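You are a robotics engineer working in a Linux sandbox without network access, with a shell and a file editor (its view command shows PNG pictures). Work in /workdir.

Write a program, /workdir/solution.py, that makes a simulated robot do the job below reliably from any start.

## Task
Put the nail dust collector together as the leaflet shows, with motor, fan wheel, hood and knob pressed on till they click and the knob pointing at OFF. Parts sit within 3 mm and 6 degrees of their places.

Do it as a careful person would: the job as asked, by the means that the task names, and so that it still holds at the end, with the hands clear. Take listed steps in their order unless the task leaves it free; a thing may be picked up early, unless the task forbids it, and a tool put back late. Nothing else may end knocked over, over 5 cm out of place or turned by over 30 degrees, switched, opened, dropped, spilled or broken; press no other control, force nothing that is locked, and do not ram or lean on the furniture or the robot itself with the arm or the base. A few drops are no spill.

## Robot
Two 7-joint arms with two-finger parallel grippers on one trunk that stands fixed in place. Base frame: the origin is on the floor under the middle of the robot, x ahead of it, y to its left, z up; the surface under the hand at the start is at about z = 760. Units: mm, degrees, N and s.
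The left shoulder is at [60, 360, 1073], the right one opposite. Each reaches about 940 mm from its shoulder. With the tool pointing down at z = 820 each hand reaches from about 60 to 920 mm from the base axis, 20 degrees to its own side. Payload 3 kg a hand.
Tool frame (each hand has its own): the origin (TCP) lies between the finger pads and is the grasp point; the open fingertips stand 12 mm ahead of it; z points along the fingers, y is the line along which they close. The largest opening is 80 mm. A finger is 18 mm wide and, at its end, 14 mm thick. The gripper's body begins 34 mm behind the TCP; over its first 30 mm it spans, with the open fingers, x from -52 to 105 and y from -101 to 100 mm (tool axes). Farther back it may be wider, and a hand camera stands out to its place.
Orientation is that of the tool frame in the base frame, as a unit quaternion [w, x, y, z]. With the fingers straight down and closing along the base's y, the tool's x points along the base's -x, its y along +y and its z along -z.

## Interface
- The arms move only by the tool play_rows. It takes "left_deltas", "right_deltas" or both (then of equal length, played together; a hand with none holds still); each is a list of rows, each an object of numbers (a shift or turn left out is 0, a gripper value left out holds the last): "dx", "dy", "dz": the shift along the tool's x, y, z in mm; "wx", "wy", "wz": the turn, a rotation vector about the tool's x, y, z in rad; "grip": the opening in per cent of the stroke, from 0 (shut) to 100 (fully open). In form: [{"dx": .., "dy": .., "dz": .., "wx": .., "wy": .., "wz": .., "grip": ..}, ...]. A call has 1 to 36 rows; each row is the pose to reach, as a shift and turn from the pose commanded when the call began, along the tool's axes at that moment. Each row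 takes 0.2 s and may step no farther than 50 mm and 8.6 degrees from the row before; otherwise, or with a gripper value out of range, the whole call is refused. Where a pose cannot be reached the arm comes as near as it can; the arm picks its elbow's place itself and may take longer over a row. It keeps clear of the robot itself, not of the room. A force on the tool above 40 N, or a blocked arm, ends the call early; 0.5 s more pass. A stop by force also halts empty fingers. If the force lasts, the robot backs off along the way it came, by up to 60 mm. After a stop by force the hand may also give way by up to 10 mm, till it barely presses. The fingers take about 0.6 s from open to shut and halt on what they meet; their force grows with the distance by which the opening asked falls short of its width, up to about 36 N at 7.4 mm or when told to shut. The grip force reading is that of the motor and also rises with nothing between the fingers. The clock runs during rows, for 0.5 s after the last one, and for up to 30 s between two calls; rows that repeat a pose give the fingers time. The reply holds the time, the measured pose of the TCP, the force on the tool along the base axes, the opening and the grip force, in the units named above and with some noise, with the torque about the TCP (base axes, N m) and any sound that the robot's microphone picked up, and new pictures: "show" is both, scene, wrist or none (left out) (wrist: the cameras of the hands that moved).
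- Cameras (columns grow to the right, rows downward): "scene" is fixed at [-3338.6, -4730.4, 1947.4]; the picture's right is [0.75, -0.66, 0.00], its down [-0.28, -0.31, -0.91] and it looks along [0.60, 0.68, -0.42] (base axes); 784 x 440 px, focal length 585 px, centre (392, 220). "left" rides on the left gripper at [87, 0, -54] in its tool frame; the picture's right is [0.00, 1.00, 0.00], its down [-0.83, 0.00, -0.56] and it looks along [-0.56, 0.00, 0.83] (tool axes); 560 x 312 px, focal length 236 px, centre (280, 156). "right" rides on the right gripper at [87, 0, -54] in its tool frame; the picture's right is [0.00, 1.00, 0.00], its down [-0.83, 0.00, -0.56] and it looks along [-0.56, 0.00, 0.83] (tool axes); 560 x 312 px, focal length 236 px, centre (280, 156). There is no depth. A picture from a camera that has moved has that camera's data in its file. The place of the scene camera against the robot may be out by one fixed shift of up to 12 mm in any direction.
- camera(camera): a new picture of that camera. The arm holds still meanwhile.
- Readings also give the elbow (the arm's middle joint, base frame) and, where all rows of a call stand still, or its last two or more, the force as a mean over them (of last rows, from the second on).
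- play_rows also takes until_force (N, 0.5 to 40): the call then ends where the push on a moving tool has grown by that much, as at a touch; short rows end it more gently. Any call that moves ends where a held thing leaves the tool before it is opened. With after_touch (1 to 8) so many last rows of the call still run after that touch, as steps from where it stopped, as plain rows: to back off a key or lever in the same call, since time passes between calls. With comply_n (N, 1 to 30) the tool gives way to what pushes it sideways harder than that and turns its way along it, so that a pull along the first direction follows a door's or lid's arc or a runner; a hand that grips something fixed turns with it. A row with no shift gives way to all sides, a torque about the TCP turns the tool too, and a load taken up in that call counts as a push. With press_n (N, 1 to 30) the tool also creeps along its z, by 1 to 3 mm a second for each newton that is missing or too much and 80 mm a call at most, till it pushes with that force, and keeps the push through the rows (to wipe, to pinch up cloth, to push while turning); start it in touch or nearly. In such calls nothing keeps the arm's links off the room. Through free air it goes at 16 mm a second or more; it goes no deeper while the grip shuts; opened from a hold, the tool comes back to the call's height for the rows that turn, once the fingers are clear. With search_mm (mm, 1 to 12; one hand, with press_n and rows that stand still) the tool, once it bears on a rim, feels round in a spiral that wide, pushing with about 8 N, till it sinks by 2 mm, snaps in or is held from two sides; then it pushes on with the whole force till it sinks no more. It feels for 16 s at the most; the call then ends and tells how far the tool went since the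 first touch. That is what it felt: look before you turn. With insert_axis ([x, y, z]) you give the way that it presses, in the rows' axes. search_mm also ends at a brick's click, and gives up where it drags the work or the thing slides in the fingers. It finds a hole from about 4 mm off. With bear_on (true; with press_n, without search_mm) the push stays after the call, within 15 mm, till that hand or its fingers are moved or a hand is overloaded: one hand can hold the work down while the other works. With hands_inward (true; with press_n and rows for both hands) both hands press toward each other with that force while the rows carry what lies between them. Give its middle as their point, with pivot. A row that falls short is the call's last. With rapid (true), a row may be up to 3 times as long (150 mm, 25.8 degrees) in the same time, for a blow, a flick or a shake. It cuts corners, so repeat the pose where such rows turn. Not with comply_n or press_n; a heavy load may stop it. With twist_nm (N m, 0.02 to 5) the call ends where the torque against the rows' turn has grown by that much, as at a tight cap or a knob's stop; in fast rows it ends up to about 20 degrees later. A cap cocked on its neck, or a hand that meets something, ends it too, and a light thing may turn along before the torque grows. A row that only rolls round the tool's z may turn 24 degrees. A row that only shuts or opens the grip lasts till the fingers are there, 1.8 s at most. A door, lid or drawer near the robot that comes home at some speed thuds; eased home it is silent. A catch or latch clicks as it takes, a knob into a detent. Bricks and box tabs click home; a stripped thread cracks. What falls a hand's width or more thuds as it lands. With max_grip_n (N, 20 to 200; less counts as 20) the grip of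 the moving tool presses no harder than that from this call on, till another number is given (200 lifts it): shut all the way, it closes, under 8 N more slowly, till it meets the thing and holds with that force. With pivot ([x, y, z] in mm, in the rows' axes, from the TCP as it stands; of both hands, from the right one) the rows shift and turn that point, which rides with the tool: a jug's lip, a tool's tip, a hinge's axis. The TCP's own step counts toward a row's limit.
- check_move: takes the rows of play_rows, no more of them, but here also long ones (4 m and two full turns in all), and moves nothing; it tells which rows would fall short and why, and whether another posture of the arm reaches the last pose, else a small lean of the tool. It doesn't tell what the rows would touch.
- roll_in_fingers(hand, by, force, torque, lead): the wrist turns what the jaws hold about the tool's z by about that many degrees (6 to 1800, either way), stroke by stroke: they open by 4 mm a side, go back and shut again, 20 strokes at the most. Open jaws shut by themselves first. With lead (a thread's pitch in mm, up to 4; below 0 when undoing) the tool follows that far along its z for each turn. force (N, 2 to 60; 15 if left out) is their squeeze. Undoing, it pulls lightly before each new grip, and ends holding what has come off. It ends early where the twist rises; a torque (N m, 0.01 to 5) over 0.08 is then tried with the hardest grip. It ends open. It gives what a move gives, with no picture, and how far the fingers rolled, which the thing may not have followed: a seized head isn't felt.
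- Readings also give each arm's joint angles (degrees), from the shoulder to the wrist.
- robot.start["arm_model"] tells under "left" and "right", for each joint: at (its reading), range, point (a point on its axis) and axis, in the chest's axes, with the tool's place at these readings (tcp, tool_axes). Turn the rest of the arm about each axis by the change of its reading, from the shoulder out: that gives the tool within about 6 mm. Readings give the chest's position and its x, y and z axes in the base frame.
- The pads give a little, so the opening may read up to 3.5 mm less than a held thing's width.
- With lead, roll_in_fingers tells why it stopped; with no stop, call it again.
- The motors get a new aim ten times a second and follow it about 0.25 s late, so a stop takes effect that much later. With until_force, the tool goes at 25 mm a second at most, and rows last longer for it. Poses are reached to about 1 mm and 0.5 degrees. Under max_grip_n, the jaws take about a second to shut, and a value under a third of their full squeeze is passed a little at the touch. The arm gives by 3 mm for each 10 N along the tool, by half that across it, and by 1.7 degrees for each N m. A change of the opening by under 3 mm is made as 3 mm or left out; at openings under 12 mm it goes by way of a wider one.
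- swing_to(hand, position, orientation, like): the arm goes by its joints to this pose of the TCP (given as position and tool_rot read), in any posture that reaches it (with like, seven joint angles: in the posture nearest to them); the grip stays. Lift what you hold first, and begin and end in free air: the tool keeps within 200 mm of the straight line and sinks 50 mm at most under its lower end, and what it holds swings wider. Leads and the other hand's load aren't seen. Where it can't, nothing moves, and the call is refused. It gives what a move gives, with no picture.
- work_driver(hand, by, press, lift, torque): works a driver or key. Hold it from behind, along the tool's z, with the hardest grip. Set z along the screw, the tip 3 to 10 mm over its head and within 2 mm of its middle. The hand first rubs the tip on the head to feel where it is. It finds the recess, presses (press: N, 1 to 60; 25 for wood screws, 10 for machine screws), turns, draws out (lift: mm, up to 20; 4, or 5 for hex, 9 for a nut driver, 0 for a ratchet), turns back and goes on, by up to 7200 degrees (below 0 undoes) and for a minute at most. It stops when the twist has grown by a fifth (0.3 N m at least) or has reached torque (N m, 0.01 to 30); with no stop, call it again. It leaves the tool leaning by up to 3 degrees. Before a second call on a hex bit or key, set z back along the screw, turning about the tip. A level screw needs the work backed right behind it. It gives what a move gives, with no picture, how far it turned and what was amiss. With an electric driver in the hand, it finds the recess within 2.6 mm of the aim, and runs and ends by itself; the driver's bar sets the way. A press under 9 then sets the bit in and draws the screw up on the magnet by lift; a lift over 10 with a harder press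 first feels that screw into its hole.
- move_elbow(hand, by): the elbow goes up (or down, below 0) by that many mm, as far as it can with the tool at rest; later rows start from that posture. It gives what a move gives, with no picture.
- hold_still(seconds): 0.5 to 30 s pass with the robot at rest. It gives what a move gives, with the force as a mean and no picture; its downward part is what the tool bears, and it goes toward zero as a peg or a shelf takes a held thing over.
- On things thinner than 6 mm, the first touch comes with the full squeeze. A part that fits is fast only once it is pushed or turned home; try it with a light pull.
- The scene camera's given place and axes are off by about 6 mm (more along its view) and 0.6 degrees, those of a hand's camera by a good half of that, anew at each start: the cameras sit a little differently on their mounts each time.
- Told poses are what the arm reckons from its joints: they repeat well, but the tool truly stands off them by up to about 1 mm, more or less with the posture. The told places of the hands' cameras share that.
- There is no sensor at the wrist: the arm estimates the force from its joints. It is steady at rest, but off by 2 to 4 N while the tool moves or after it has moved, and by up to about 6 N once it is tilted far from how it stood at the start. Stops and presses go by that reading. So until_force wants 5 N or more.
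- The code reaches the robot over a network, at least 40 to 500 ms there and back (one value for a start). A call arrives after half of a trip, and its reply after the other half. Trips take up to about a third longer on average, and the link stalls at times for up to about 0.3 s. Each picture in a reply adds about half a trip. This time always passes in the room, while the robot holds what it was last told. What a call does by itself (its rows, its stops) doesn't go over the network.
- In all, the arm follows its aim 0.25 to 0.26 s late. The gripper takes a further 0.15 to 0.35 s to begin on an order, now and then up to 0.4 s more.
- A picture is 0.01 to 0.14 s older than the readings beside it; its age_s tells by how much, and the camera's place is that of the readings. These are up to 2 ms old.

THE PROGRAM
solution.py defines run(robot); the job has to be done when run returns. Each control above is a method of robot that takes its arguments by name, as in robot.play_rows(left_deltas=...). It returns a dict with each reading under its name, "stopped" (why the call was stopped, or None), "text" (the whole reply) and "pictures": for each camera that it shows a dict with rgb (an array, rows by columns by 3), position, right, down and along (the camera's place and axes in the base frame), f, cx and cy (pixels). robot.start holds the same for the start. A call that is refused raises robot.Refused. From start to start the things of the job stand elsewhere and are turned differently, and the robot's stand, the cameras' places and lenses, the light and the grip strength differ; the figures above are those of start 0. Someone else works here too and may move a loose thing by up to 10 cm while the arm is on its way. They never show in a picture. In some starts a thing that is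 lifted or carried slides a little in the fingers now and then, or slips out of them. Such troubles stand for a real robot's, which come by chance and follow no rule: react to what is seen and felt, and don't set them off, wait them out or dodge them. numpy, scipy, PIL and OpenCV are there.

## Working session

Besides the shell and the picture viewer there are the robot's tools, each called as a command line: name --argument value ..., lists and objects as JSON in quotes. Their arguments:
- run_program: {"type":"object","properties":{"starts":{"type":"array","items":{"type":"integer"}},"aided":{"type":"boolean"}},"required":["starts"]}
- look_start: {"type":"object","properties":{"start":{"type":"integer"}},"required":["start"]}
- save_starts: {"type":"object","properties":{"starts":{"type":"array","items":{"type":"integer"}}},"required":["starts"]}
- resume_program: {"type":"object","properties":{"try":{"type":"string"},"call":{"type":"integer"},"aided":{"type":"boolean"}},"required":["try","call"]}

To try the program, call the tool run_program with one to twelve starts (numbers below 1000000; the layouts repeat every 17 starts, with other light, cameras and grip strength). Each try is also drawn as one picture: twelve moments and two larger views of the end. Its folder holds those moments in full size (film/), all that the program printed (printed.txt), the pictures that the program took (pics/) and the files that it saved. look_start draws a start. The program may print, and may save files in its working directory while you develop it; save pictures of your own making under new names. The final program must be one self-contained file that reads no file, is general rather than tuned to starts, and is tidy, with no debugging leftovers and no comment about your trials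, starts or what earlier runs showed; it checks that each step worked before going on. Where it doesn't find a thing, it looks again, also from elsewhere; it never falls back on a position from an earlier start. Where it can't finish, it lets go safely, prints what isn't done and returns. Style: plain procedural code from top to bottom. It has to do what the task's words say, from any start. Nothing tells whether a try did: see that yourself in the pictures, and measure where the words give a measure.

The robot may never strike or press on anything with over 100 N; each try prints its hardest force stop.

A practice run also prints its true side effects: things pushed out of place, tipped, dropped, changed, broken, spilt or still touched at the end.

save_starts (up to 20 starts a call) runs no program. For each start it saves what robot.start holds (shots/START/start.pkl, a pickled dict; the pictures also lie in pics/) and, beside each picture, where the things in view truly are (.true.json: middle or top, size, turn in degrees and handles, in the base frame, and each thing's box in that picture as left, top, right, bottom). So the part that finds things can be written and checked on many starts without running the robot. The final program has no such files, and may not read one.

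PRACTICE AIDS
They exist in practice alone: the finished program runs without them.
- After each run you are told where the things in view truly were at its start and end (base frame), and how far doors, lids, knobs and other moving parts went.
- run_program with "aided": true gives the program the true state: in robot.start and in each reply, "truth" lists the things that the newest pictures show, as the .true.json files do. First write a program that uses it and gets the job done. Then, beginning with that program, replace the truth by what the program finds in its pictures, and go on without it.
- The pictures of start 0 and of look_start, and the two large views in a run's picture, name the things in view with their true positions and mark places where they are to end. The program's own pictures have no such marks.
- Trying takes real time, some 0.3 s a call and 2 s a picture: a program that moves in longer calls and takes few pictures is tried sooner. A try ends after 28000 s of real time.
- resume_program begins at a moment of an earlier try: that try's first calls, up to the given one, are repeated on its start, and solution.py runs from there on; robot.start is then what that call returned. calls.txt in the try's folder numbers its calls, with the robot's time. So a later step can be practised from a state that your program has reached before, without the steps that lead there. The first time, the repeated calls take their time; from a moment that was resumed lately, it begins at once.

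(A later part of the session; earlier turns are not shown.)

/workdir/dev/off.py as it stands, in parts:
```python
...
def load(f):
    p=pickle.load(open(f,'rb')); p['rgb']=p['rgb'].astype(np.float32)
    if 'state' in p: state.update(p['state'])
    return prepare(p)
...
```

```bash
cd /workdir && cat src/g_plan.py src/h_task.py
```

```text
# ---------------------------------------------------------------- choosing grips

def clearance(points, but):
    """How far points stay from the things on the desk, all but one."""
    gaps = np.full(points.shape[:-1], 99.0)
    for name, pose in state["poses"].items():
        if name == but:
            continue
        local = apply(inverse(pose), points)
        for shape in state["shapes"][kind_of(name)]:
            near = (local[..., 2] < shape["high"] + 70) & (local[..., 2] > shape["low"] - 70)
            at = local[near]
            gap = np.max([footprint_distance(at[:, :2] - shape["at"], shape["half"], shape["radius"]),
                          at[:, 2] - shape["high"], shape["low"] - at[:, 2]], 0)
            if name == "housing" and shape["high"] <= WELL[2]:
                gap = np.maximum(gap, -footprint_distance(at, WELL[:2], 0))
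            gaps[near] = np.minimum(gaps[near], gap)
    return gaps


def reach_costs(hand, tools, allowance=0.0):
    """How awkward each tool pose is for the arm; infinite where it can't get there."""
    reach, roll = stretch(hand, tools), np.abs(wrist_roll(hand, tools))
    costs = 3 * ramp(reach, MAX_STRETCH - 25, MAX_STRETCH) + 2 * ramp(reach, MIN_STRETCH + 50, MIN_STRETCH) + (roll / 130) ** 4
    beyond = np.max([reach - MAX_STRETCH + 4, MIN_STRETCH - reach, roll - MAX_ROLL], 0)
    return np.where(beyond > allowance, np.inf, costs)


def pose_costs(hand, tools, opening, name, allowance=0.0):
    """Adds to the cost of reaching how near fingers, hand and wrist come to other things."""
    costs = reach_costs(hand, tools, allowance)
    able = tools[np.isfinite(costs)]
    finger = np.concatenate(FINGER_BLOCKS) + [0, opening / 2, 0]
    fingers = np.concatenate([finger * [x, y, 1] for x in (1, -1) for y in (1, -1)])
    fingers, body = (points @ able[:, :3, :3].transpose(0, 2, 1) + able[:, None, :3, 3] for points in (fingers, HAND_BODY))
    wrist = wrist_place(hand, able)
    bulge = wrist + 85 * unit(np.cross(UP, wrist - state["shoulder"][hand]))
    arm = np.stack([wrist, bulge, *(able[:, :3, 3] - back * able[:, :3, 2] for back in (150, 200, 250))], 1)
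    body_gap = np.min([clearance(body, name).min(1), body[..., 2].min(1) - state["desk"] - 22, clearance(arm, name).min(1) - 50], 0)
    costs[np.isfinite(costs)] += (np.maximum(2 - clearance(fingers, name).min(1), 0) ** 2
                                  + np.maximum(10 - body_gap, 0) / 5 + np.maximum(4 - body_gap, 0) ** 2)
    return costs


def grip_choices(style):
    """Tool poses on a part in its own frame, and what each costs for leaning or being off its middle."""
    choices = list(itertools.product(style["spins"], style["offsets"], LEANS))
    grips = [shift(*style["at"]) @ turn(z=spin) @ shift(offset, 0, 9 * abs(np.sin(np.radians(lean))))
             @ turn(y=lean) @ shift(z=TIP) @ FINGERS_DOWN for spin, offset, lean in choices]
    return np.array(grips), np.array([(lean / 10) ** 2 + (offset / 20) ** 2 for _, offset, lean in choices])


def side_leans(style):
    """Ways to tip the tool sideways at the pick, and their costs. The part lines up with the pads as it is lifted."""
    angles = np.array(SIDE_LEANS if "room" in style else (0,))
    lifts = np.maximum((style["open"] / 2 + 14) * np.abs(np.sin(np.radians(angles))) - style.get("room", 0), 0)
    return np.array([shift(z=TIP - lift) @ turn(x=angle) @ shift(z=-TIP) for angle, lift in zip(angles, lifts)]), (angles / 4) ** 2


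def seat_poses(name):
    """The poses in which a part is in its place."""
    yaws = range(0, 360, SYMMETRY[kind_of(name)] or 15)
    return np.array([state["poses"]["housing"] @ shift(*SEATS[name]) @ turn(z=yaw) for yaw in yaws])


def free_spots(hand, name):
    """Poses on the bare boards, between a part and the housing, at which it could be laid down."""
    kind, centre = kind_of(name), (place_of(name) + place_of("housing")) / 2
    grid = level_grid(centre, 280, state["desk"] + BOARD, 2.0)
    board = ground = 0
    for picture in [view(hand, centre, 240, roll) for roll in (35, -65)]:
        board = np.maximum(board, np.multiply(*from_above(picture, colour_map(picture, "bare board"), grid)))
        ground = np.maximum(ground, np.multiply(*from_above(picture, colour_map(picture, "ground"), grid)))
    taken = ((cv2.medianBlur(ground, 3) < 0.4) | (clearance(grid + 4 * UP, name) < 2)).astype(np.float32)
    base, spots = SHAPES[kind][-1], []
    for yaw in range(0, SYMMETRY[kind] or 1, 22):
        outside = footprint_distance(apply(turn(z=-yaw), level_grid((0, 0), 100, 0.0, 2.0)), base["half"], base["radius"])
        footprint = (outside < 6).astype(np.float32)
        blocked = cv2.filter2D(taken, -1, footprint) > 0.5
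        borne = cv2.filter2D(board, -1, footprint / footprint.sum()) > 0.8
        spots += [shift(*place) @ turn(z=yaw) for place in grid[50:-50:7, 50:-50:7][(borne & ~blocked)[50:-50:7, 50:-50:7]]]
    return np.reshape(spots, (-1, 4, 4))


def plan_move(name, spots=()):
    """The cheapest way to get a part to its seat, straight or by way of one of the spots for a new grip.

    Gives its cost and the first move: the hand, the grip, the sideways lean at the pick, and the spot or None.
    """
    style = GRIPS[kind_of(name)]
    (grips, grip_costs), (tips, tip_costs) = grip_choices(style), side_leans(style)
    taking = {hand: pose_costs(hand, state["poses"][name] @ grips @ tips[:, None], style["open"], name)
              + tip_costs[:, None] + grip_costs + 0.5 * (hand != state["working"]) for hand in HANDS}
    seating = {hand: pose_costs(hand, seat_poses(name)[:, None] @ grips, style["release"], name).min(0) for hand in HANDS}
    endings = [(hand, None, seating[hand]) for hand in HANDS]
    if len(spots):
        reaching = {hand: reach_costs(hand, spots[:, None] @ grips) for hand in HANDS}
        rough = (np.min([reaching[hand] + taking[hand].min(0) for hand in HANDS], (0, 2))
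                 + np.min([reaching[hand] + seating[hand] + grip_costs for hand in HANDS], (0, 2)))
        for spot in spots[np.argsort(rough)[:40]]:
            there = {hand: pose_costs(hand, spot @ grips, style["open"], name) for hand in HANDS}
            onward = np.min([there[hand] + seating[hand] + grip_costs for hand in HANDS])
            endings += [(hand, spot, there[hand] + onward + REGRIP_COST) for hand in HANDS]
    hand, spot, ending = min(endings, key=lambda each: (taking[each[0]] + each[2]).min())
    costs = taking[hand] + ending
    tip, grip = np.unravel_index(costs.argmin(), costs.shape)
    least = min(costs.min() for costs in seating.values())
    return {"cost": costs.min() - (least if np.isfinite(least) else 0), "hand": hand, "grip": grips[grip], "tip": tips[tip], "spot": spot}


# ---------------------------------------------------------------- handling the parts

def part_pose(hand):
    return tool_pose(hand) @ state["held"][1]


def still_held(hand):
    """Tells whether the part is still in the fingers; if not, notes where to look for it."""
    name, kind = state["held"][0], kind_of(state["held"][0])
    if abs(reading(hand, "width") - GRIPS[kind]["width"]) < 3.6:
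        return True
    lost = part_pose(hand)
    state["poses"][name] = at_height(shift(*lost[:3, 3]) @ turn(z=yaw_of(lost)), RESTING_HEIGHT[kind])
    state["held"] = None
    return False


def let_go(hand):
    name = state["held"][0]
    state["poses"][name] = part_pose(hand)
    state["held"] = None
    set_opening(hand, GRIPS[kind_of(name)]["release"])
    move(hand, shift(z=22) @ tool_pose(hand), step=8)
    rise(hand)


def pick_up(name, plan):
    """Takes a part as planned, after a last look that it is still there; tells whether it is in the hand."""
    hand, kind, pose = plan["hand"], kind_of(name), state["poses"][name]
    tool = pose @ plan["grip"] @ plan["tip"]
    hover = shift(*22 * pose[:3, 2]) @ tool
    work_with(hand)
    set_opening(hand, max(GRIPS[kind]["open"], 50))
    if not travel(hand, hover):
        return False
    seen, edges = fit_pose(SHAPES[kind], [take_picture(hand)], pose, (3, 3, 0.01, 0.001, 0.001, 3))
    if edges[0] < 0.4 or distance(seen, pose) > 2.5:
        return False
    set_opening(hand, GRIPS[kind]["open"])
    move(hand, tool, step=4, until_force=7)
    if distance(tool_pose(hand), tool) > 2.5:
        move(hand, hover)
        return False
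    set_opening(hand, 0)
    miss = apply(inverse(tool_pose(hand)) @ pose @ plan["grip"], TIP * UP) - TIP * UP
    state["held"] = name, shift(miss[0], 0, miss[2]) @ inverse(plan["grip"])
    if not still_held(hand):
        set_opening(hand, GRIPS[kind]["open"])
    move(hand, hover, step=8)
    return state["held"] is not None and still_held(hand)


def look_at_held(hand):
    """Takes a picture and notes how the part sits in the fingers; gives the picture with the part masked."""
    name, held = state["held"]
    blocks, picture = SHAPES[kind_of(name)], take_picture(hand)
    tool, axes = picture["tool"], picture["tool"] @ shift(z=TIP - 4)
    pose, edges = fit_pose(blocks, [picture], tool @ held, (1, 0.3, 0.1, 0.1, 0.15, 1), axes)
    for twist, side in ((0, 0), (10, 0), (-10, 0), (0, 10), (0, -10)):
        slid, slid_edges = fit_pose(blocks, [picture], nudged(tool @ held, (0, 0, 0, side, twist, 0), axes), (7, 0.5, 4, 3, 6, 6), axes)
        if slid_edges[0] > edges[0] + 0.08:
            pose, edges = slid, slid_edges - 0.08
    state["held"] = name, inverse(tool) @ pose
    return without_held(picture)


def carry_over(hand, goals, lift):
    """Brings the held part over the handiest of these poses; gives that one, or None if it didn't get there."""
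    name, held = state["held"]
    costs = pose_costs(hand, goals @ inverse(held), GRIPS[kind_of(name)]["release"], name, allowance=5)
    costs += [angle_between(goal, part_pose(hand)) > 8 and 0.5 for goal in goals]
    goal = goals[costs.argmin()]
    highest = max(shape["high"] for shape in state["shapes"]["housing"])
    height = max(highest + 22 + inverse(held)[2, 3], 120)
    arrived = np.isfinite(costs.min()) and travel(hand, shift(z=lift) @ goal @ inverse(held), height)
    return goal if still_held(hand) and arrived else None


def set_down(hand, spot):
    if carry_over(hand, spot[None], 25) is not None:
        look_at_held(hand)
        move(hand, shift(z=12) @ spot @ inverse(state["held"][1]), step=8)
    if state["held"] is not None:
        move(hand, shift(z=state["desk"] - part_pose(hand)[2, 3] - 2) @ tool_pose(hand), step=2, until_force=6)
        if still_held(hand):
            let_go(hand)


def line_up(hand, name):
    """Holds the part over its seat as one picture shows both; gives the seat's pose, or None."""
    for _ in range(6):
        goal = carry_over(hand, seat_poses(name), LINE_UP_HEIGHT - SEATS[name][2])
        if goal is None:
            return None
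        picture = look_at_held(hand)
        housing, edges = fit_pose(state["shapes"]["housing"], [picture], state["poses"]["housing"], (5, 5, 0.3, 0.001, 0.001, 3))
        if edges[0] < 0.5:
            measure(hand, "housing")
            if not still_held(hand):
                return None
            continue
        goal = housing @ inverse(state["poses"]["housing"]) @ goal
        state["poses"]["housing"] = housing
        if np.hypot(*(goal - part_pose(hand))[:2, 3]) < 1.5 and angle_between(goal, part_pose(hand)) < 2:
            return goal
    return None


def push(hand, force):
    """Presses down step by step, giving way sideways, till it clicks or that force is reached; then eases off."""
    start, idle, commanded = tool_pose(hand), reading(hand, "wrist_force"), np.zeros(3)
    for _ in range(20):
        load = reading(hand, "wrist_force") - idle
        if state["clicked"] or load[2] > force - 1:
            break
        step = np.r_[np.clip(0.15 * load[:2], -1, 1), -np.clip((force - load[2]) / 2.5, 1, 3)]
        commanded += step
        if nudge(hand, step)["stopped"]:
            return
    nudge(hand, (tool_pose(hand) - start)[:3, 3] - commanded)


def lower_into_seat(hand, name, goal, feel):
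    """Lowers the held part till it bears; tells whether it went all the way in."""
    tool = goal @ inverse(state["held"][1])
    if move(hand, shift(z=ENTRY_HEIGHT[name] + 4 - SEATS[name][2]) @ tool, step=5, until_force=7):
        move(hand, shift(z=-2) @ tool, step=2, until_force=6)
    if not still_held(hand):
        return False
    if feel and (tool_pose(hand) - tool)[2, 3] > 3:
        play(hand, [{"dz": 0.0}] * 4, press_n=10, search_mm=3, insert_axis=list(-tool[2, :3]))
    if name in ("motor", "wheel", "knob"):
        push(hand, PRESS_FORCE)
    return still_held(hand) and (state["clicked"] or (tool_pose(hand) - tool)[2, 3] < 3)


def press_home(name):
    """Presses on a part's middle with shut fingertips till it clicks."""
    grips, grip_costs = grip_choices({"at": (0, 0, PRESS_HEIGHT[name]), "spins": ALL_ROUND, "offsets": (0,)})
    tools = seat_poses(name)[0] @ grips
    costs = {hand: pose_costs(hand, tools, 0, name) + grip_costs + 3 * (hand != state["working"]) for hand in HANDS}
    hand = min(HANDS, key=lambda each: costs[each].min())
    tool = tools[costs[hand].argmin()]
    work_with(hand)
    set_opening(hand, 0)
    if travel(hand, shift(z=10) @ tool):
        move(hand, shift(z=-3) @ tool, step=2, until_force=6)
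        push(hand, PRESS_FORCE + 2)
    rise(hand)


def in_place(name):
    """Looks whether a part that was let go sits in its seat."""
    hand, kind = state["working"], kind_of(name)
    window = WELL - SEATS[name]
    blocks = [dict(shape, window=window) if shape["high"] < window[2] else shape for shape in SHAPES[kind]]
    pictures = [view(hand, seat_poses(name)[0, :3, 3], 190, roll) for roll in (35, -65)]
    seat = min(seat_poses(name), key=lambda pose: angle_between(pose, state["poses"][name]))
    pose, edges = fit_pose(blocks, pictures, state["poses"][name], (3, 3, 2, 1, 1, 3))
    return edges.mean() > 0.35 and distance(pose, seat) < 3 and (not SYMMETRY[kind] or angle_between(pose, seat) < 5)


def note_fitted(name):
    """From now on the part counts as a piece of the housing."""
    del state["poses"][name]
    x, y, z = SEATS[name]
    for shape in SHAPES[kind_of(name)]:
        if shape["high"] + z > WELL[2]:
            cover_block = block("any", shape["half"], shape["radius"], max(shape["low"] + z, 66), shape["high"] + z,
                                at=shape["at"] + (x, y), kind="screen")
            state["shapes"]["housing"] = [cover_block] + state["shapes"]["housing"]


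def bring_to_seat(name):
    """Picks a part up and puts it in its seat, or lays it down for a better grip; tells whether it went in."""
    plan = plan_move(name)
    hand = plan["hand"] if plan["cost"] < REGRIP_COST + 2 else nearer_hand(place_of(name))
    measure(hand, name)
    plan = plan_move(name)
    if plan["cost"] > REGRIP_COST + 2:
        plan = plan_move(name, free_spots(hand, name))
    if not np.isfinite(plan["cost"]):
        raise RuntimeError(f"no grip gets the {name} to its place")
    hand = plan["hand"]
    if not pick_up(name, plan):
        return False
    for attempt in range(4 if plan["spot"] is None else 0):
        goal = line_up(hand, name)
        if goal is not None and lower_into_seat(hand, name, goal, feel=attempt > 0):
            let_go(hand)
            return True
        if goal is None or state["held"] is None:
            break
        move(hand, at_height(tool_pose(hand), 120), step=10)
    if state["held"] is not None:
        set_down(hand, state["poses"][name] if plan["spot"] is None else plan["spot"])
    return False


def install(name):
    """Fits one part, trying again till it is seen in its place and, where it has to, has clicked."""
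    state["clicked"] = False
    for _ in range(9):
        if not bring_to_seat(name):
            continue
        placed = in_place(name)
        for _ in range(3):
            if placed and name in PRESS_HEIGHT and not state["clicked"]:
                press_home(name)
        if state["clicked"] if name in PRESS_HEIGHT else placed:
            note_fitted(name)
            return
    raise RuntimeError(f"the {name} won't go into its place")


def run(robot):
    chest, chest_axes = np.array(robot.start["chest position"]), np.array(robot.start["chest axes"])
    state.update(robot=robot, readings=dict(robot.start), desk=NOMINAL_DESK, mount={}, balance={}, poses={},
                 shapes=dict(SHAPES), held=None, clicked=False, working="right",
                 shoulder={hand: chest + SHOULDER_ASIDE * SIDE[hand] * chest_axes[1] for hand in HANDS})
    to_do = list(SEATS)
    try:
        survey()
        while to_do:
            install(to_do[0])
            print(f"Fitted the {to_do.pop(0)}.")
    except (RuntimeError, robot.Refused) as trouble:
        print(f"Stopped: {trouble}. Not fitted: {', '.join(to_do)}.")
        if state["held"] is not None:
            set_down(state["working"], state["poses"][state["held"][0]])
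    park(state["working"])
```

```bash
cd /workdir && ls . dev runs shots && cat dev/off.py dev/truths.py dev/ov.py dev/pr.sh && cat dev/devlib.py | head -80
```

```text
.:
dev
out
pics
runs
shots
solution.py
src
start0

dev:
ba.py
col.py
devlib.py
e1.py
e2.py
e3.py
e4.py
e5.py
e6.py
e7.py
e8.py
lib0.py
lib1.py
lib2.py
meas.py
mont.py
off.py
ov.py
pr.sh
shape.py
st12.py
survey.py
t10.py
t11.py
t12.py
t13.py
t14.py
t5.py
t6.py
t7.py
t8.py
t9.py
truths.py

runs:
002_start1
003_start12
004_start6
005_start6
006_start17
007_start6
008_start18
008_start19
008_start20
008_start21
008_start22
008_start27
008_start29
011_start6
012_start6
013_start6
014_start6

shots:
0
1
10
106
11
112
12
13
14
15
16
2
23
24
25
26
28
3
30
31
32
33
34
35
36
37
38
39
4
40
41
42
43
44
45
46
47
48
49
5
50
54
55
6
61
63
65
7
71
72
78
8
80
82
89
9
95
import glob,pickle,json,sys,time,os
for _f in sorted(glob.glob('/workdir/src/*.py')): exec(compile(open(_f).read(),_f,'exec'))
np.set_printoptions(suppress=True,precision=2,linewidth=200)
def reset(desk=760.):
    state.clear(); state.update(desk=desk,mount={},balance={},held=None,poses={},shapes=dict(SHAPES),working='left',shoulder={h:np.array([60,360.*SIDE[h],1073]) for h in HANDS})
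def load(f):
    p=pickle.load(open(f,'rb')); p['rgb']=p['rgb'].astype(np.float32)
    if 'state' in p: state.update(p['state'])
    return prepare(p)
def lean_and_yaw(P): return lean_of(P),yaw_of(P)
def show(P): return np.r_[P[:3,3],lean_of(P),yaw_of(P)].round(1)
reset()
import json,glob,numpy as np,os
def truths():
    out={}
    for s in sorted(int(x) for x in os.listdir('/workdir/shots')):
        T={}
        for f in glob.glob(f'/workdir/shots/{s}/pics/*.true.json'):
            d=json.load(open(f))
            for t in (d if isinstance(d,list) else d.get('things',[])):
                T[t['name']+(str(t['centre'][:2]) if any(w in t['name'] for w in('filter','nail','brush')) else '')]=t
        out[s]=T
    return out
if __name__=='__main__':
  for s,T in sorted(truths().items(),key=lambda x:(x[0]%17,x[0])):
    def d(t):
        c=np.array(t['centre'][:2])
        if 'housing' in t['name']: c=c-21.5*np.array([np.cos(np.radians(t['yaw'])),np.sin(np.radians(t['yaw']))])
        return '%3.0f/%3.0f'%(np.hypot(*(c-[60,360]))/10,np.hypot(*(c-[60,-360]))/10)
    print(s%17,s,' '.join(f"{k.split()[1][:1]}{d(t).replace(' ','')}" for k,t in sorted(T.items()) if any(w in k for w in('housing','fan','filter','hood','knob'))))
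def overlay(p,items,centre,half,size=420):
    s=size/2/half; u=np.array(centre,float); M=np.array([[-s,0,size/2+s*u[0]],[0,-s,size/2+s*u[1]]])
    im=cv2.warpAffine(p['rgb'],M,(size,size),flags=cv2.INTER_CUBIC); im=np.ascontiguousarray((255*(np.clip(im,0,255)/255)**.7).astype(np.uint8)[:,:,::-1])
    for blocks,P,col in items:
        for c,pts,px,n in expected_edges(p,blocks,P):
            for q in px: cv2.circle(im,tuple(((M[:,:2]@q+M[:,2])*16).astype(int)),16,col,-1,cv2.LINE_AA,4)
    return im
sed 's/the commanded pose now lies.*//; s/the force on the tool changed by as much as was asked/UF/; s/wrist_force/F/; s/position/p/; s/finger_force/ff/' $1/printed.txt | cut -c1-${2:-260}
import pickle,json
TR={}
def note(r):
    for t in r.get('truth') or []:
        k=t['name']
        if k=='filter cassette': k+=str(t['centre'][:2])
        TR[k]=t
def snap(h,name):
    r=state['robot'].camera(camera=h); note(r); p=make_picture(h,r['pictures'][h])
    q={k:p[k] for k in('hand','told','told_f','centre','tool','opening')}; q['rgb']=p['rgb'].astype(np.uint8); pickle.dump(q,open(name+'.pkl','wb')); return p
def view_pose(hand,spot,height,roll,lean=0,ahead=0):
    az=bearing(np.r_[spot[:2],0]-state['shoulder'][hand])
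    for back in range(0,400,10):
        T=shift(spot[0],spot[1],state['desk']+height)@turn(z=az)@shift(x=ahead-back)@turn(y=-lean)@turn(z=roll)@FINGERS_DOWN
        if stretch(hand,T)<695: return T
def park(h):
    T=shift(*(state['shoulder'][h]+[320,SIDE[h]*60,20]))@FINGERS_DOWN
    move(h,shift(z=60)@tool_pose(h)@shift(),at_height(view_pose(h,tool_pose(h)[:3,3],330,0),330),T)
```

```bash
cd /workdir && cat dev/t10.py; python3 -c "
import pickle
s=pickle.load(open('shots/0/start.pkl','rb'))
for k,v in s.items():
    print(k, type(v), (str(v)[:200] if k!='pictures' else list(v)))
"; ls runs/012_start6 runs/014*; grep -h heard -r runs/01*/printed.txt | head -5 | cut -c1-600
```

```text
exec(open('/workdir/dev/off.py').read())
NM={'housing':('dust collector h',(21.5,0,38)),'motor':('fan motor',(0,0,17)),'wheel':('fan wheel',(0,0,10.5)),'guard':('fan guard',(0,0,7.5)),'filter':('filter',(0,0,11)),'hood':('grille',(0,0,17.5)),'knob':('speed',(0,0,8.2)),'leaflet':('dust collector l',(-210,0,132.5))}
def err(kind,pose,T):
    c=apply(pose,NM[kind][1]); ts=[t for t in (T.values() if isinstance(T,dict) else T) if t['name'].startswith(NM[kind][0])]
    if not ts: return np.full(4,999.)
    t=min(ts,key=lambda t:np.linalg.norm(c-t['centre'])); per=dict(motor=1e-3,wheel=1e-3,guard=180,filter=180).get(kind,360)
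    return np.r_[c-t['centre'],(lean_and_yaw(pose)[1]-t['yaw']+per/2)%per-per/2]
if __name__=='__main__':
  for k in sys.argv[2:] or list(NM):
    print(k)
    for d in sorted(glob.glob('runs/00[68]*')):
        reset(); M=pickle.load(open(d+'/mounts.pk','rb')); T=json.load(open(d+'/truth.json')); state['mount']={h:M[h][0] for h in HANDS}; state['desk']=M['left'][1]
        ps=[load(f) for g in sys.argv[1].split(',') for f in sorted(glob.glob(d+f'/{g}.pkl'))]
        t0=time.time(); F=search(k,ps,*((T['dust collector housing']['centre'],520) if k!='leaflet' else (T['fan guard']['centre'],260)))
        print('  ',d[-2:],'%.1fs'%(time.time()-t0),'  '.join('%.2f %s'%(s,err(k,P,T).round().astype(int).tolist()) for s,P in F[:3]))
stopped <class 'NoneType'> None
text <class 'str'> clock: 0.0
left_position: [562.1, 120.5, 1079.8]
left_tool_rot: [0.0, 0.0, 1.0, 0.0]
left_wrist_force: [0.0, 0.0, 0.0]
left_ft_torque: [0.0, 0.0, 0.0]
left_width: 80.0
left_finger_force: 0.0
left_join
clock <class 'float'> 0.0
left_position <class 'list'> [562.1, 120.5, 1079.8]
left_tool_rot <class 'list'> [0.0, 0.0, 1.0, 0.0]
left_wrist_force <class 'list'> [0.0, 0.0, 0.0]
left_ft_torque <class 'list'> [0.0, 0.0, 0.0]
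left_width <class 'float'> 80.0
left_finger_force <class 'float'> 0.0
left_joint angles <class 'list'> [21.1, 1.1, 4.4, 115.9, -0.1, 63.0, 25.5]
left_elbow <class 'list'> [140.1, 322.1, 1387.0]
right_position <class 'list'> [555.6, -295.0, 1126.6]
right_tool_rot <class 'list'> [0.0, -0.001, 1.0, 0.0]
right_wrist_force <class 'list'> [0.0, 0.0, 0.0]
right_ft_torque <class 'list'> [0.0, 0.0, 0.0]
right_width <class 'float'> 80.0
right_finger_force <class 'float'> 0.0
right_joint angles <class 'list'> [2.9, -10.4, 4.3, 122.0, 0.8, 68.3, 6.8]
right_elbow <class 'list'> [84.1, -353.0, 1399.0]
chest position <class 'list'> [0.0, -0.1, 1073.1]
chest axes <class 'list'> [[1.0, 0.0, 0.0], [0.0, 1.0, 0.0], [0.0, 0.0, 1.0]]
pictures <class 'dict'> ['scene', 'right', 'left']
arm_model <class 'dict'> {'left': {'at': [21.1, 1.12, 4.4, 115.86, -0.06, 62.99, 25.52], 'range': [[-164.0, 164.0], [-99.0, 99.0], [-164.0, 164.0], [6.0, 174.0], [-164.0, 164.0], [-33.0, 179.0], [-209.0, 119.0]], 'point': [[6
runs/012_start6:
calls.txt
cl0.pkl
cl1.pkl
cl2.pkl
cl3.pkl
cl4.pkl
cl5.pkl
cr0.pkl
cr1.pkl
cr2.pkl
cr3.pkl
cr4.pkl
cr5.pkl
film
film.png
filter0_done.pkl
filter0_held.pkl
filter0_held2.pkl
filter0_in.pkl
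filter0v0.pkl
filter0v1.pkl
filter1_done.pkl
filter1_held.pkl
filter1_held2.pkl
filter1_in.pkl
filter1v0.pkl
filter1v1.pkl
guard0_done.pkl
guard0_held.pkl
guard0_held2.pkl
guard0_in.pkl
guard0v0.pkl
guard0v1.pkl
hood0_done.pkl
hood0_held.pkl
hood0_held2.pkl
hood0_in.pkl
hood0v0.pkl
hood0v1.pkl
housing0.pkl
housing1.pkl
knob0_done.pkl
knob0_held.pkl
knob0_held2.pkl
knob0_in.pkl
knob0v0.pkl
knob0v1.pkl
motor0_done.pkl
motor0_held.pkl
motor0_held2.pkl
motor0_in.pkl
motor0v0.pkl
motor0v1.pkl
pics
printed.txt
solution.py
state.pk
wheel0_done.pkl
wheel0_held.pkl
wheel0_held2.pkl
wheel0_in.pkl
wheel0v0.pkl
wheel0v1.pkl

runs/014_start6:
calls.txt
film
film.png
filter1_done.pkl
filter1_held.pkl
filter1_held2.pkl
filter1_in.pkl
filter1v0.pkl
filter1v1.pkl
hood0_done.pkl
hood0_held.pkl
hood0_held2.pkl
hood0_in.pkl
hood0v0.pkl
hood0v1.pkl
hood_pressed.pkl
knob0_done.pkl
knob0_held.pkl
knob0_held2.pkl
knob0_in.pkl
knob0v0.pkl
knob0v1.pkl
pics
printed.txt
solution.py
state.pk
x100.pkl
x150.pkl
x200.pkl
x42.pkl
x60.pkl
x80.pkl
   >> clock: 68.0 | position: [669.5, 36.2, 805.7] | wrist_force: [-3.3, 5.4, 26.4] | mean force: [-2.01, 4.59, 22.68] | width: 5.0 | finger_force: 34.9 | heard: snap
   >> clock: 102.0 | position: [669.4, 36.0, 820.6] | wrist_force: [-11.0, 5.0, 27.3] | mean force: [-7.96, 3.75, 21.49] | width: 20.4 | finger_force: 35.2 | heard: snap
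   >> clock: 295.3 | position: [669.5, 36.2, 860.8] | wrist_force: [-7.9, -6.5, 24.3] | width: 0.0 | finger_force: 26.4 | heard: snap
   >> clock: 344.7 | position: [647.7, -59.1, 846.3] | wrist_force: [-9.1, 8.2, 27.6] | mean force: [-8.04, 7.35, 24.69] | width: 26.7 | finger_force: 35.0 | heard: snap
```

```bash
cd /workdir && cat dev/e8.py; cat dev/e7.py | head -120; sh dev/pr.sh runs/012_start6 | head -60; head -30 runs/012_start6/calls.txt
```

```text
def pick(h,T,opening):
    move(h,at_height(T,100),opening=opening); move(h,shift(z=15)@T); move(h,T,step=5); txt(set_opening(h,0)); T=tool_pose(h)
    move(h,at_height(T,140)); return T
def run(robot):
    state.update(SAVED); state.update(robot=robot,readings=dict(robot.start)); TR.update(SAVED['TR']); command('hold_still',seconds=.5)
    state['H']=shift(669,36.1,763.7)@turn(z=-93.1)
    global START
    START={'filter':[0,shift(634,-351,769)@turn(z=-9)],'hood':[shift(689,-215,769.5)@turn(z=-86)],'knob':[shift(626,249,769.5)@turn(z=90)]}
    gr=lambda z,angles,y=0:[shift(0,y,z)@turn(z=a)@FINGERS_DOWN for a in angles]
    h='right'
    for z in(200,150,100,80,60,42):
        move(h,START['filter'][1]@gr(z,(90,))[0]); snap(h,f'x{z}'); print(z,[t['centre'] for k,t in TR.items() if 'filter' in k][-1])
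    START['filter'][1]=true_pose('filter',-1)
    do(h,'filter',1,shift(34,0,57),gr(27,(90,-90)),76,0,touch=22)
    do(h,'hood',0,shift(0,0,66),gr(33,(0,180),-40),48,0,touch=14)
    T=state['H']@gr(110,(90,))[0]
    move(h,at_height(T,150),opening=0); move(h,T)
    txt(play(h,[{'dz':1.5*i} for i in range(1,14)],until_force=6))
    for i in range(8):
        r=play(h,[{'dz':1},{'dz':2},{'dz':3},{'dz':3}]); txt(r)
        if reading(h,'wrist_force')[2]>32: break
    move(h,at_height(T,160)); set_opening(h,80); snap(h,'hood_pressed'); print(TR['grille hood'])
    park(h); h='left'
    do(h,'knob',0,shift(96,-16,66),gr(16,(0,180)),44,28,touch=10)
def refit(h,kind,held,name):
    p=snap(h,name)
    Q,e=fit_pose(SHAPES[kind],[p],p['tool']@held,(3,.3,.3,.02,1,.02 if kind!='knob' else 3),axes=p['tool']); new=inverse(p['tool'])@Q
    for b in SHAPES[kind]: cover(p,p['free'],apply(Q,b['rings'].reshape(-1,3)),3)
    H,e2=fit_pose(SHAPES['housing'],[p],state['H'],(10,10,.3,.02,.02,10))
    if e2[0]<.6 or distance(H,true_pose('housing'))>4: print('moved',e2); H,e2=fit_pose(SHAPES['housing'],[p],shift(z=state['H'][2,3]-true_pose('housing')[2,3])@true_pose('housing'),(10,10,.3,.02,.02,10))
    state['H']=H; print('held',show(held@FINGERS_DOWN),show(new@FINGERS_DOWN),e,'H',show(H),e2); return new
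def do(h,kind,i,goal,grips,op,press,search=0,touch=12):
    name=kind+str(i); OTHER[0]='right' if h=='left' else 'left'; print('=====',name)
    P=locate(h,kind,START[kind][i],name+'v'); H=state['H']
    sym={'motor':range(0,360,30),'wheel':range(0,360,30),'guard':(0,180),'filter':(0,180)}.get(kind,(0,))
    P,g=min([(P@turn(z=s),g) for s in sym for g in grips],key=lambda x:abs(wrist_roll(h,x[0]@x[1]))**2+abs(wrist_roll(h,H@goal@x[1]))**2)
    T=pick(h,P@g,op); held=inverse(T)@P
    over=lambda z:shift(z=z-goal[2,3])@state['H']@goal@inverse(held)
    move(h,over(115)); held=refit(h,kind,held,name+'_held'); move(h,over(90)); held=refit(h,kind,held,name+'_held2')
    if goal[2,3]+touch+4<88: move(h,over(goal[2,3]+touch+4),step=15)
    rel=lambda:print('   part at',show(inverse(state['H'])@tool_pose(h)@held))
    rel(); r=play(h,[{'dz':1.5*i} for i in range(1,int((touch+8)/1.5))],until_force=6); txt(r); rel()
    if press:
        r=play(h,[{'dz':0}]*12,press_n=press,**({'search_mm':search} if search else {})); txt(r); rel()
    held=refit(h,kind,held,name+'_in'); rel()
    txt(set_opening(h,float(reading(h,'width'))+(6 if kind in('filter','wheel') else 10))); move(h,at_height(tool_pose(h),160)); set_opening(h,80); p=snap(h,name+'_done')
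    print('true',[show(inverse(true_pose('housing'))@true_pose(kind,-1))])
    Q,e=fit_pose(SHAPES[kind],[p],state['H']@goal,(3,3,3,.02,.02,3)); print('fit',show(inverse(state['H'])@Q),e); save()
def run(robot):
    state.update(robot=robot,readings=dict(robot.start),desk=760.,mount={},balance={},shoulder={h:np.array([60,360.*SIDE[h],1073]) for h in HANDS}); note(robot.start)
    global START
    START={k:[true_pose(k,i) for i in range(2 if k=='filter' else 1)] for k in NM}
    for h in HANDS: move(h,shift(*(state['shoulder'][h]+[320,SIDE[h]*60,40]))@FINGERS_DOWN)
    h='left'; calib(h,(true_pose('housing')+true_pose('wheel'))[:3,3]/2)
    state['H']=locate(h,'housing',true_pose('housing'),'housing'); save()
    gr=lambda z,angles,y=0:[shift(0,y,z)@turn(z=a)@FINGERS_DOWN for a in angles]
    do(h,'motor',0,shift(z=8),gr(35.5,(90,-90)),30,28,touch=6)
    do(h,'wheel',0,shift(z=31),gr(28.5,(90,-90)),36,28,touch=11)
    do(h,'guard',0,shift(z=54),gr(17,(90,-90)),32,0,touch=16)
    park(h); h='right'; calib(h,true_pose('hood')[:3,3])
    do(h,'filter',0,shift(-34,0,57),gr(27,(90,-90)),66,0,touch=15)
    do(h,'filter',1,shift(34,0,57),gr(27,(90,-90)),66,0,touch=22)
    do(h,'hood',0,shift(0,0,66),gr(33,(0,180),-40),48,28,touch=14)
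    park(h); h='left'
    do(h,'knob',0,shift(96,-16,66),gr(15,(0,180,90,-90)),44,28,touch=10)
[ 0.2  2.2  1.7 -0.1  0.2  0.  -0. ] 763.0863298820009
housing [669.   35.9 763.5  -0.    0.  -93.2] [669.1  36.5 763.   -0.    0.  -93. ] [0.9 0.7]
===== motor0
motor [626.3 191.  768.6  -0.   -0.   13.2] [626. 191. 769.  -0.   0.  13.] [0.5 0.6]
   >> clock: 55.3 | p: [626.4, 190.4, 804.3] | F: [2.5, -0.5, 0.3] | mean force: [2.28, -0.46, 0.15] | width: 5.0 | ff: 35.2
held [ 0.5  0.3 35.7  0.1 -0.  90.3] [-1.5  0.1 35.7  0.1 -0.5 90.3] [0.8] H [669.   36.  763.7  -0.   -0.  -93.2] [0.9]
held [-1.5  0.1 35.7  0.1 -0.5 90.3] [-1.3  0.1 35.8  0.1 -1.2 90.3] [0.8] H [669.1  36.2 763.7  -0.   -0.  -93.2] [0.8]
   part at [ 0.4 -0.1 17.6  0.2  0.1  0.6]
   >> clock: 65.0 | p: [669.2, 35.9, 811.5] | F: [2.1, -0.7, -0.4] | width: 5.0 | ff: 35.3 | stopped in row 8 (left hand): UF; 
   part at [-0.   1.  12.   0.3  0.1  0.6]
   >> clock: 68.0 | p: [669.5, 36.2, 805.7] | F: [-3.3, 5.4, 26.4] | mean force: [-2.01, 4.59, 22.68] | width: 5.0 | ff: 34.9 | heard: snap
   part at [-0.2  1.5  6.2  0.8 -0.1  0.7]
held [-1.3  0.1 35.8  0.1 -1.2 90.3] [-0.6  0.1 35.8  0.1 -1.1 90.3] [0.1] H [669.5  39.5 763.7  -0.   -0.  -93.2] [1.]
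   part at [ 3.2  0.6  6.2  0.8 -0.1  0.7]
   >> clock: 70.7 | p: [669.5, 36.2, 805.7] | F: [2.3, -1.0, 0.6] | mean force: [2.4, -0.94, 0.76] | width: 15.1 | ff: 0.1
true [array([  0.5,  -0.1,   8. ,  -0. ,   0. , 148. ])]
fit [ 3.3 -2.  10.2  0.   0.  -0. ] [0.9]
===== wheel0
wheel [708.5 200.8 769.4   0.   -0.  -94.5] [708.  201.  769.5  -0.    0.  -95. ] [0.9 0.9]
   >> clock: 89.1 | p: [709.1, 201.0, 797.9] | F: [2.1, -1.7, 0.7] | mean force: [2.09, -1.61, 0.62] | width: 20.4 | ff: 35.3
held [ 0.1 -0.6 28.5 -0.1 -0.1 89.9] [-0.6  0.  28.4 -0.1 -0.4 89.9] [0.7] H [668.9  36.1 763.7  -0.   -0.  -93.1] [0.9]
held [-0.6  0.  28.4 -0.1 -0.4 89.9] [ 0.4 -0.3 28.5 -0.1 -0.1 89.9] [0.8] H [668.5  36.  763.6  -0.   -0.  -93.1] [0.8]
   part at [-0.   0.1 45.7  0.1  0.3 -0.2]
   >> clock: 98.9 | p: [669.0, 35.9, 831.7] | F: [1.7, -0.7, 1.0] | width: 20.4 | ff: 35.1 | stopped in row 8 (left hand): UF; 
   part at [ 0.3  0.  39.5  0.1  0.3 -0.2]
   >> clock: 102.0 | p: [669.4, 36.0, 820.6] | F: [-11.0, 5.0, 27.3] | mean force: [-7.96, 3.75, 21.49] | width: 20.4 | ff: 35.2 | heard: snap
   part at [ 0.2  0.6 28.4  0.4  0.3 -0.2]
held [ 0.4 -0.3 28.5 -0.1 -0.1 89.9] [-1.7 -0.3 28.4 -0.1 -0.6 89.9] [0.3] H [669.5  38.5 763.6  -0.   -0.  -93.1] [0.8]
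   part at [ 2.7  2.  28.6  0.9  0.3 -0.2]
   >> clock: 104.8 | p: [669.3, 36.1, 820.6] | F: [1.5, -1.2, -0.7] | mean force: [1.4, -1.34, -0.12] | width: 26.5 | ff: 0.2
true [array([ 0.5, -0.1, 30.5, -0. ,  0. , 58. ])]
fit [ 2.5 -0.5 31.   0.   0.  -0. ] [0.7]
===== guard0
guard [714.8 368.7 776.3   0.1   0.1  92.3] [714.  369.  776.5  -0.    0.   92. ] [0.8 0.8]
   >> clock: 125.5 | p: [715.0, 368.6, 793.4] | F: [0.9, -1.5, 1.1] | mean force: [0.86, -1.5, 1.0] | width: 13.0 | ff: 35.1
held [ 0.2  0.1 17.1 -0.2  0.2 90.1] [ 0.9 -0.  17.7 -0.2  0.2 90.1] [0.9] H [668.8  36.3 763.7  -0.   -0.  -93.1] [0.9]
held [ 0.9 -0.  17.7 -0.2  0.2 90.1] [ 0.5  0.2 17.3 -0.2  0.1 90.1] [0.8] H [668.9  36.3 763.7  -0.   -0.  -93.1] [0.9]
   part at [-0.3 -0.1 74.7  0.2 -0.   0.3]
   >> clock: 137.0 | p: [669.0, 36.1, 834.5] | F: [0.6, 0.8, 2.7] | width: 13.0 | ff: 35.1 | stopped in row 15 (left hand): UF; 
   part at [ 0.  -0.2 53.5  0.1  0.1  0.3]
held [ 0.5  0.2 17.3 -0.2  0.1 90.1] [-1.6  0.  17.2 -0.2  0.6 90.1] [0.7] H [669.   36.1 763.7  -0.   -0.  -92.9] [0.7]
   part at [-0.   1.6 53.6 -0.4  0.1  0.2]
   >> clock: 138.8 | p: [669.0, 36.1, 834.4] | F: [0.9, 0.3, 0.9] | mean force: [0.95, 0.31, 0.99] | width: 23.1 | ff: 0.1
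true [array([  0.5,  -0.1,  54.5,  -0. ,   0. , 180. ])]
fit [ 0.2  2.9 53.7  0.   0.  -0. ] [0.7]
[-0.4 -2.9 -6.5  0.2  0.4 -0.   0. ] 763.3180837518662
===== filter0
filter [ 534.2 -345.3  769.1   -0.     0.   -95.6] [ 534. -345.  769.   -0.    0.  -96.] [0.9 0.7]
   >> clock: 189.3 | p: [534.4, -345.6, 796.8] | F: [2.1, -0.8, -0.5] | mean force: [2.1, -0.83, -0.55] | width: 50.8 | ff: 34.1
held [ 0.2  0.3 27.7 -0.  -0.1 90.4] [ 1.2 -0.4 27.9 -0.   0.4 90.4] [0.7] H [668.7  35.9 763.7  -0.   -0.  -93.2] [0.9]
held [ 1.2 -0.4 27.9 -0.   0.4 90.4] [ 0.7 -0.4 27.8 -0.   0.5 90.4] [0.7] H [669.1  36.2 763.8  -0.   -0.  -93.3] [0.9]
   part at [-33.4   0.   75.9   0.   -0.4   0.3]
   >> clock: 200.2 | p: [672.1, 70.8, 847.9] | F: [1.1, -0.7, 4.3] | width: 50.8 | ff: 35.2
   part at [-34.2   0.4  56.3  -0.1  -0.2   0.2]
held [ 0.7 -0.4 27.8 -0.   0.5 90.4] [ 0.6 -0.  27.9 -0.   0.2 90.4] [0.6] H [669.7  36.7 763.5  -0.   -0.  -93.2] [0.8]
   part at [-34.    0.1  56.5   0.2  -0.2   0.1]
   >> clock: 202.2 | p: [671.6, 70.7, 846.6] | F: [1.4, -0.4, 1.0] | mean force: [1.3, -0.44, 1.75] | width: 56.9 | ff: 0.0
true [array([-34.6,   0.1,  57. ,  -0. ,   0. ,  -0. ])]
fit [-33.8  -0.4  57.1   0.   -0.   -0.3] [0.7]
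===== filter1
1 3.0 s play_rows
2 4.8 s play_rows
3 7.9 s play_rows
4 8.1 s camera
5 9.9 s play_rows
6 10.1 s camera
7 12.3 s play_rows
8 12.5 s camera
9 15.7 s play_rows
10 15.8 s camera
11 21.0 s play_rows
12 21.2 s camera
13 24.6 s play_rows
14 24.8 s camera
15 31.8 s play_rows
16 31.9 s camera
17 36.8 s play_rows
18 37.0 s camera
19 42.2 s play_rows
20 42.4 s camera
21 47.2 s play_rows
22 47.4 s camera
23 50.8 s play_rows
24 52.1 s play_rows
25 53.6 s play_rows
26 55.3 s play_rows
27 56.8 s play_rows
28 59.1 s play_rows
29 59.3 s camera
30 60.5 s play_rows
```

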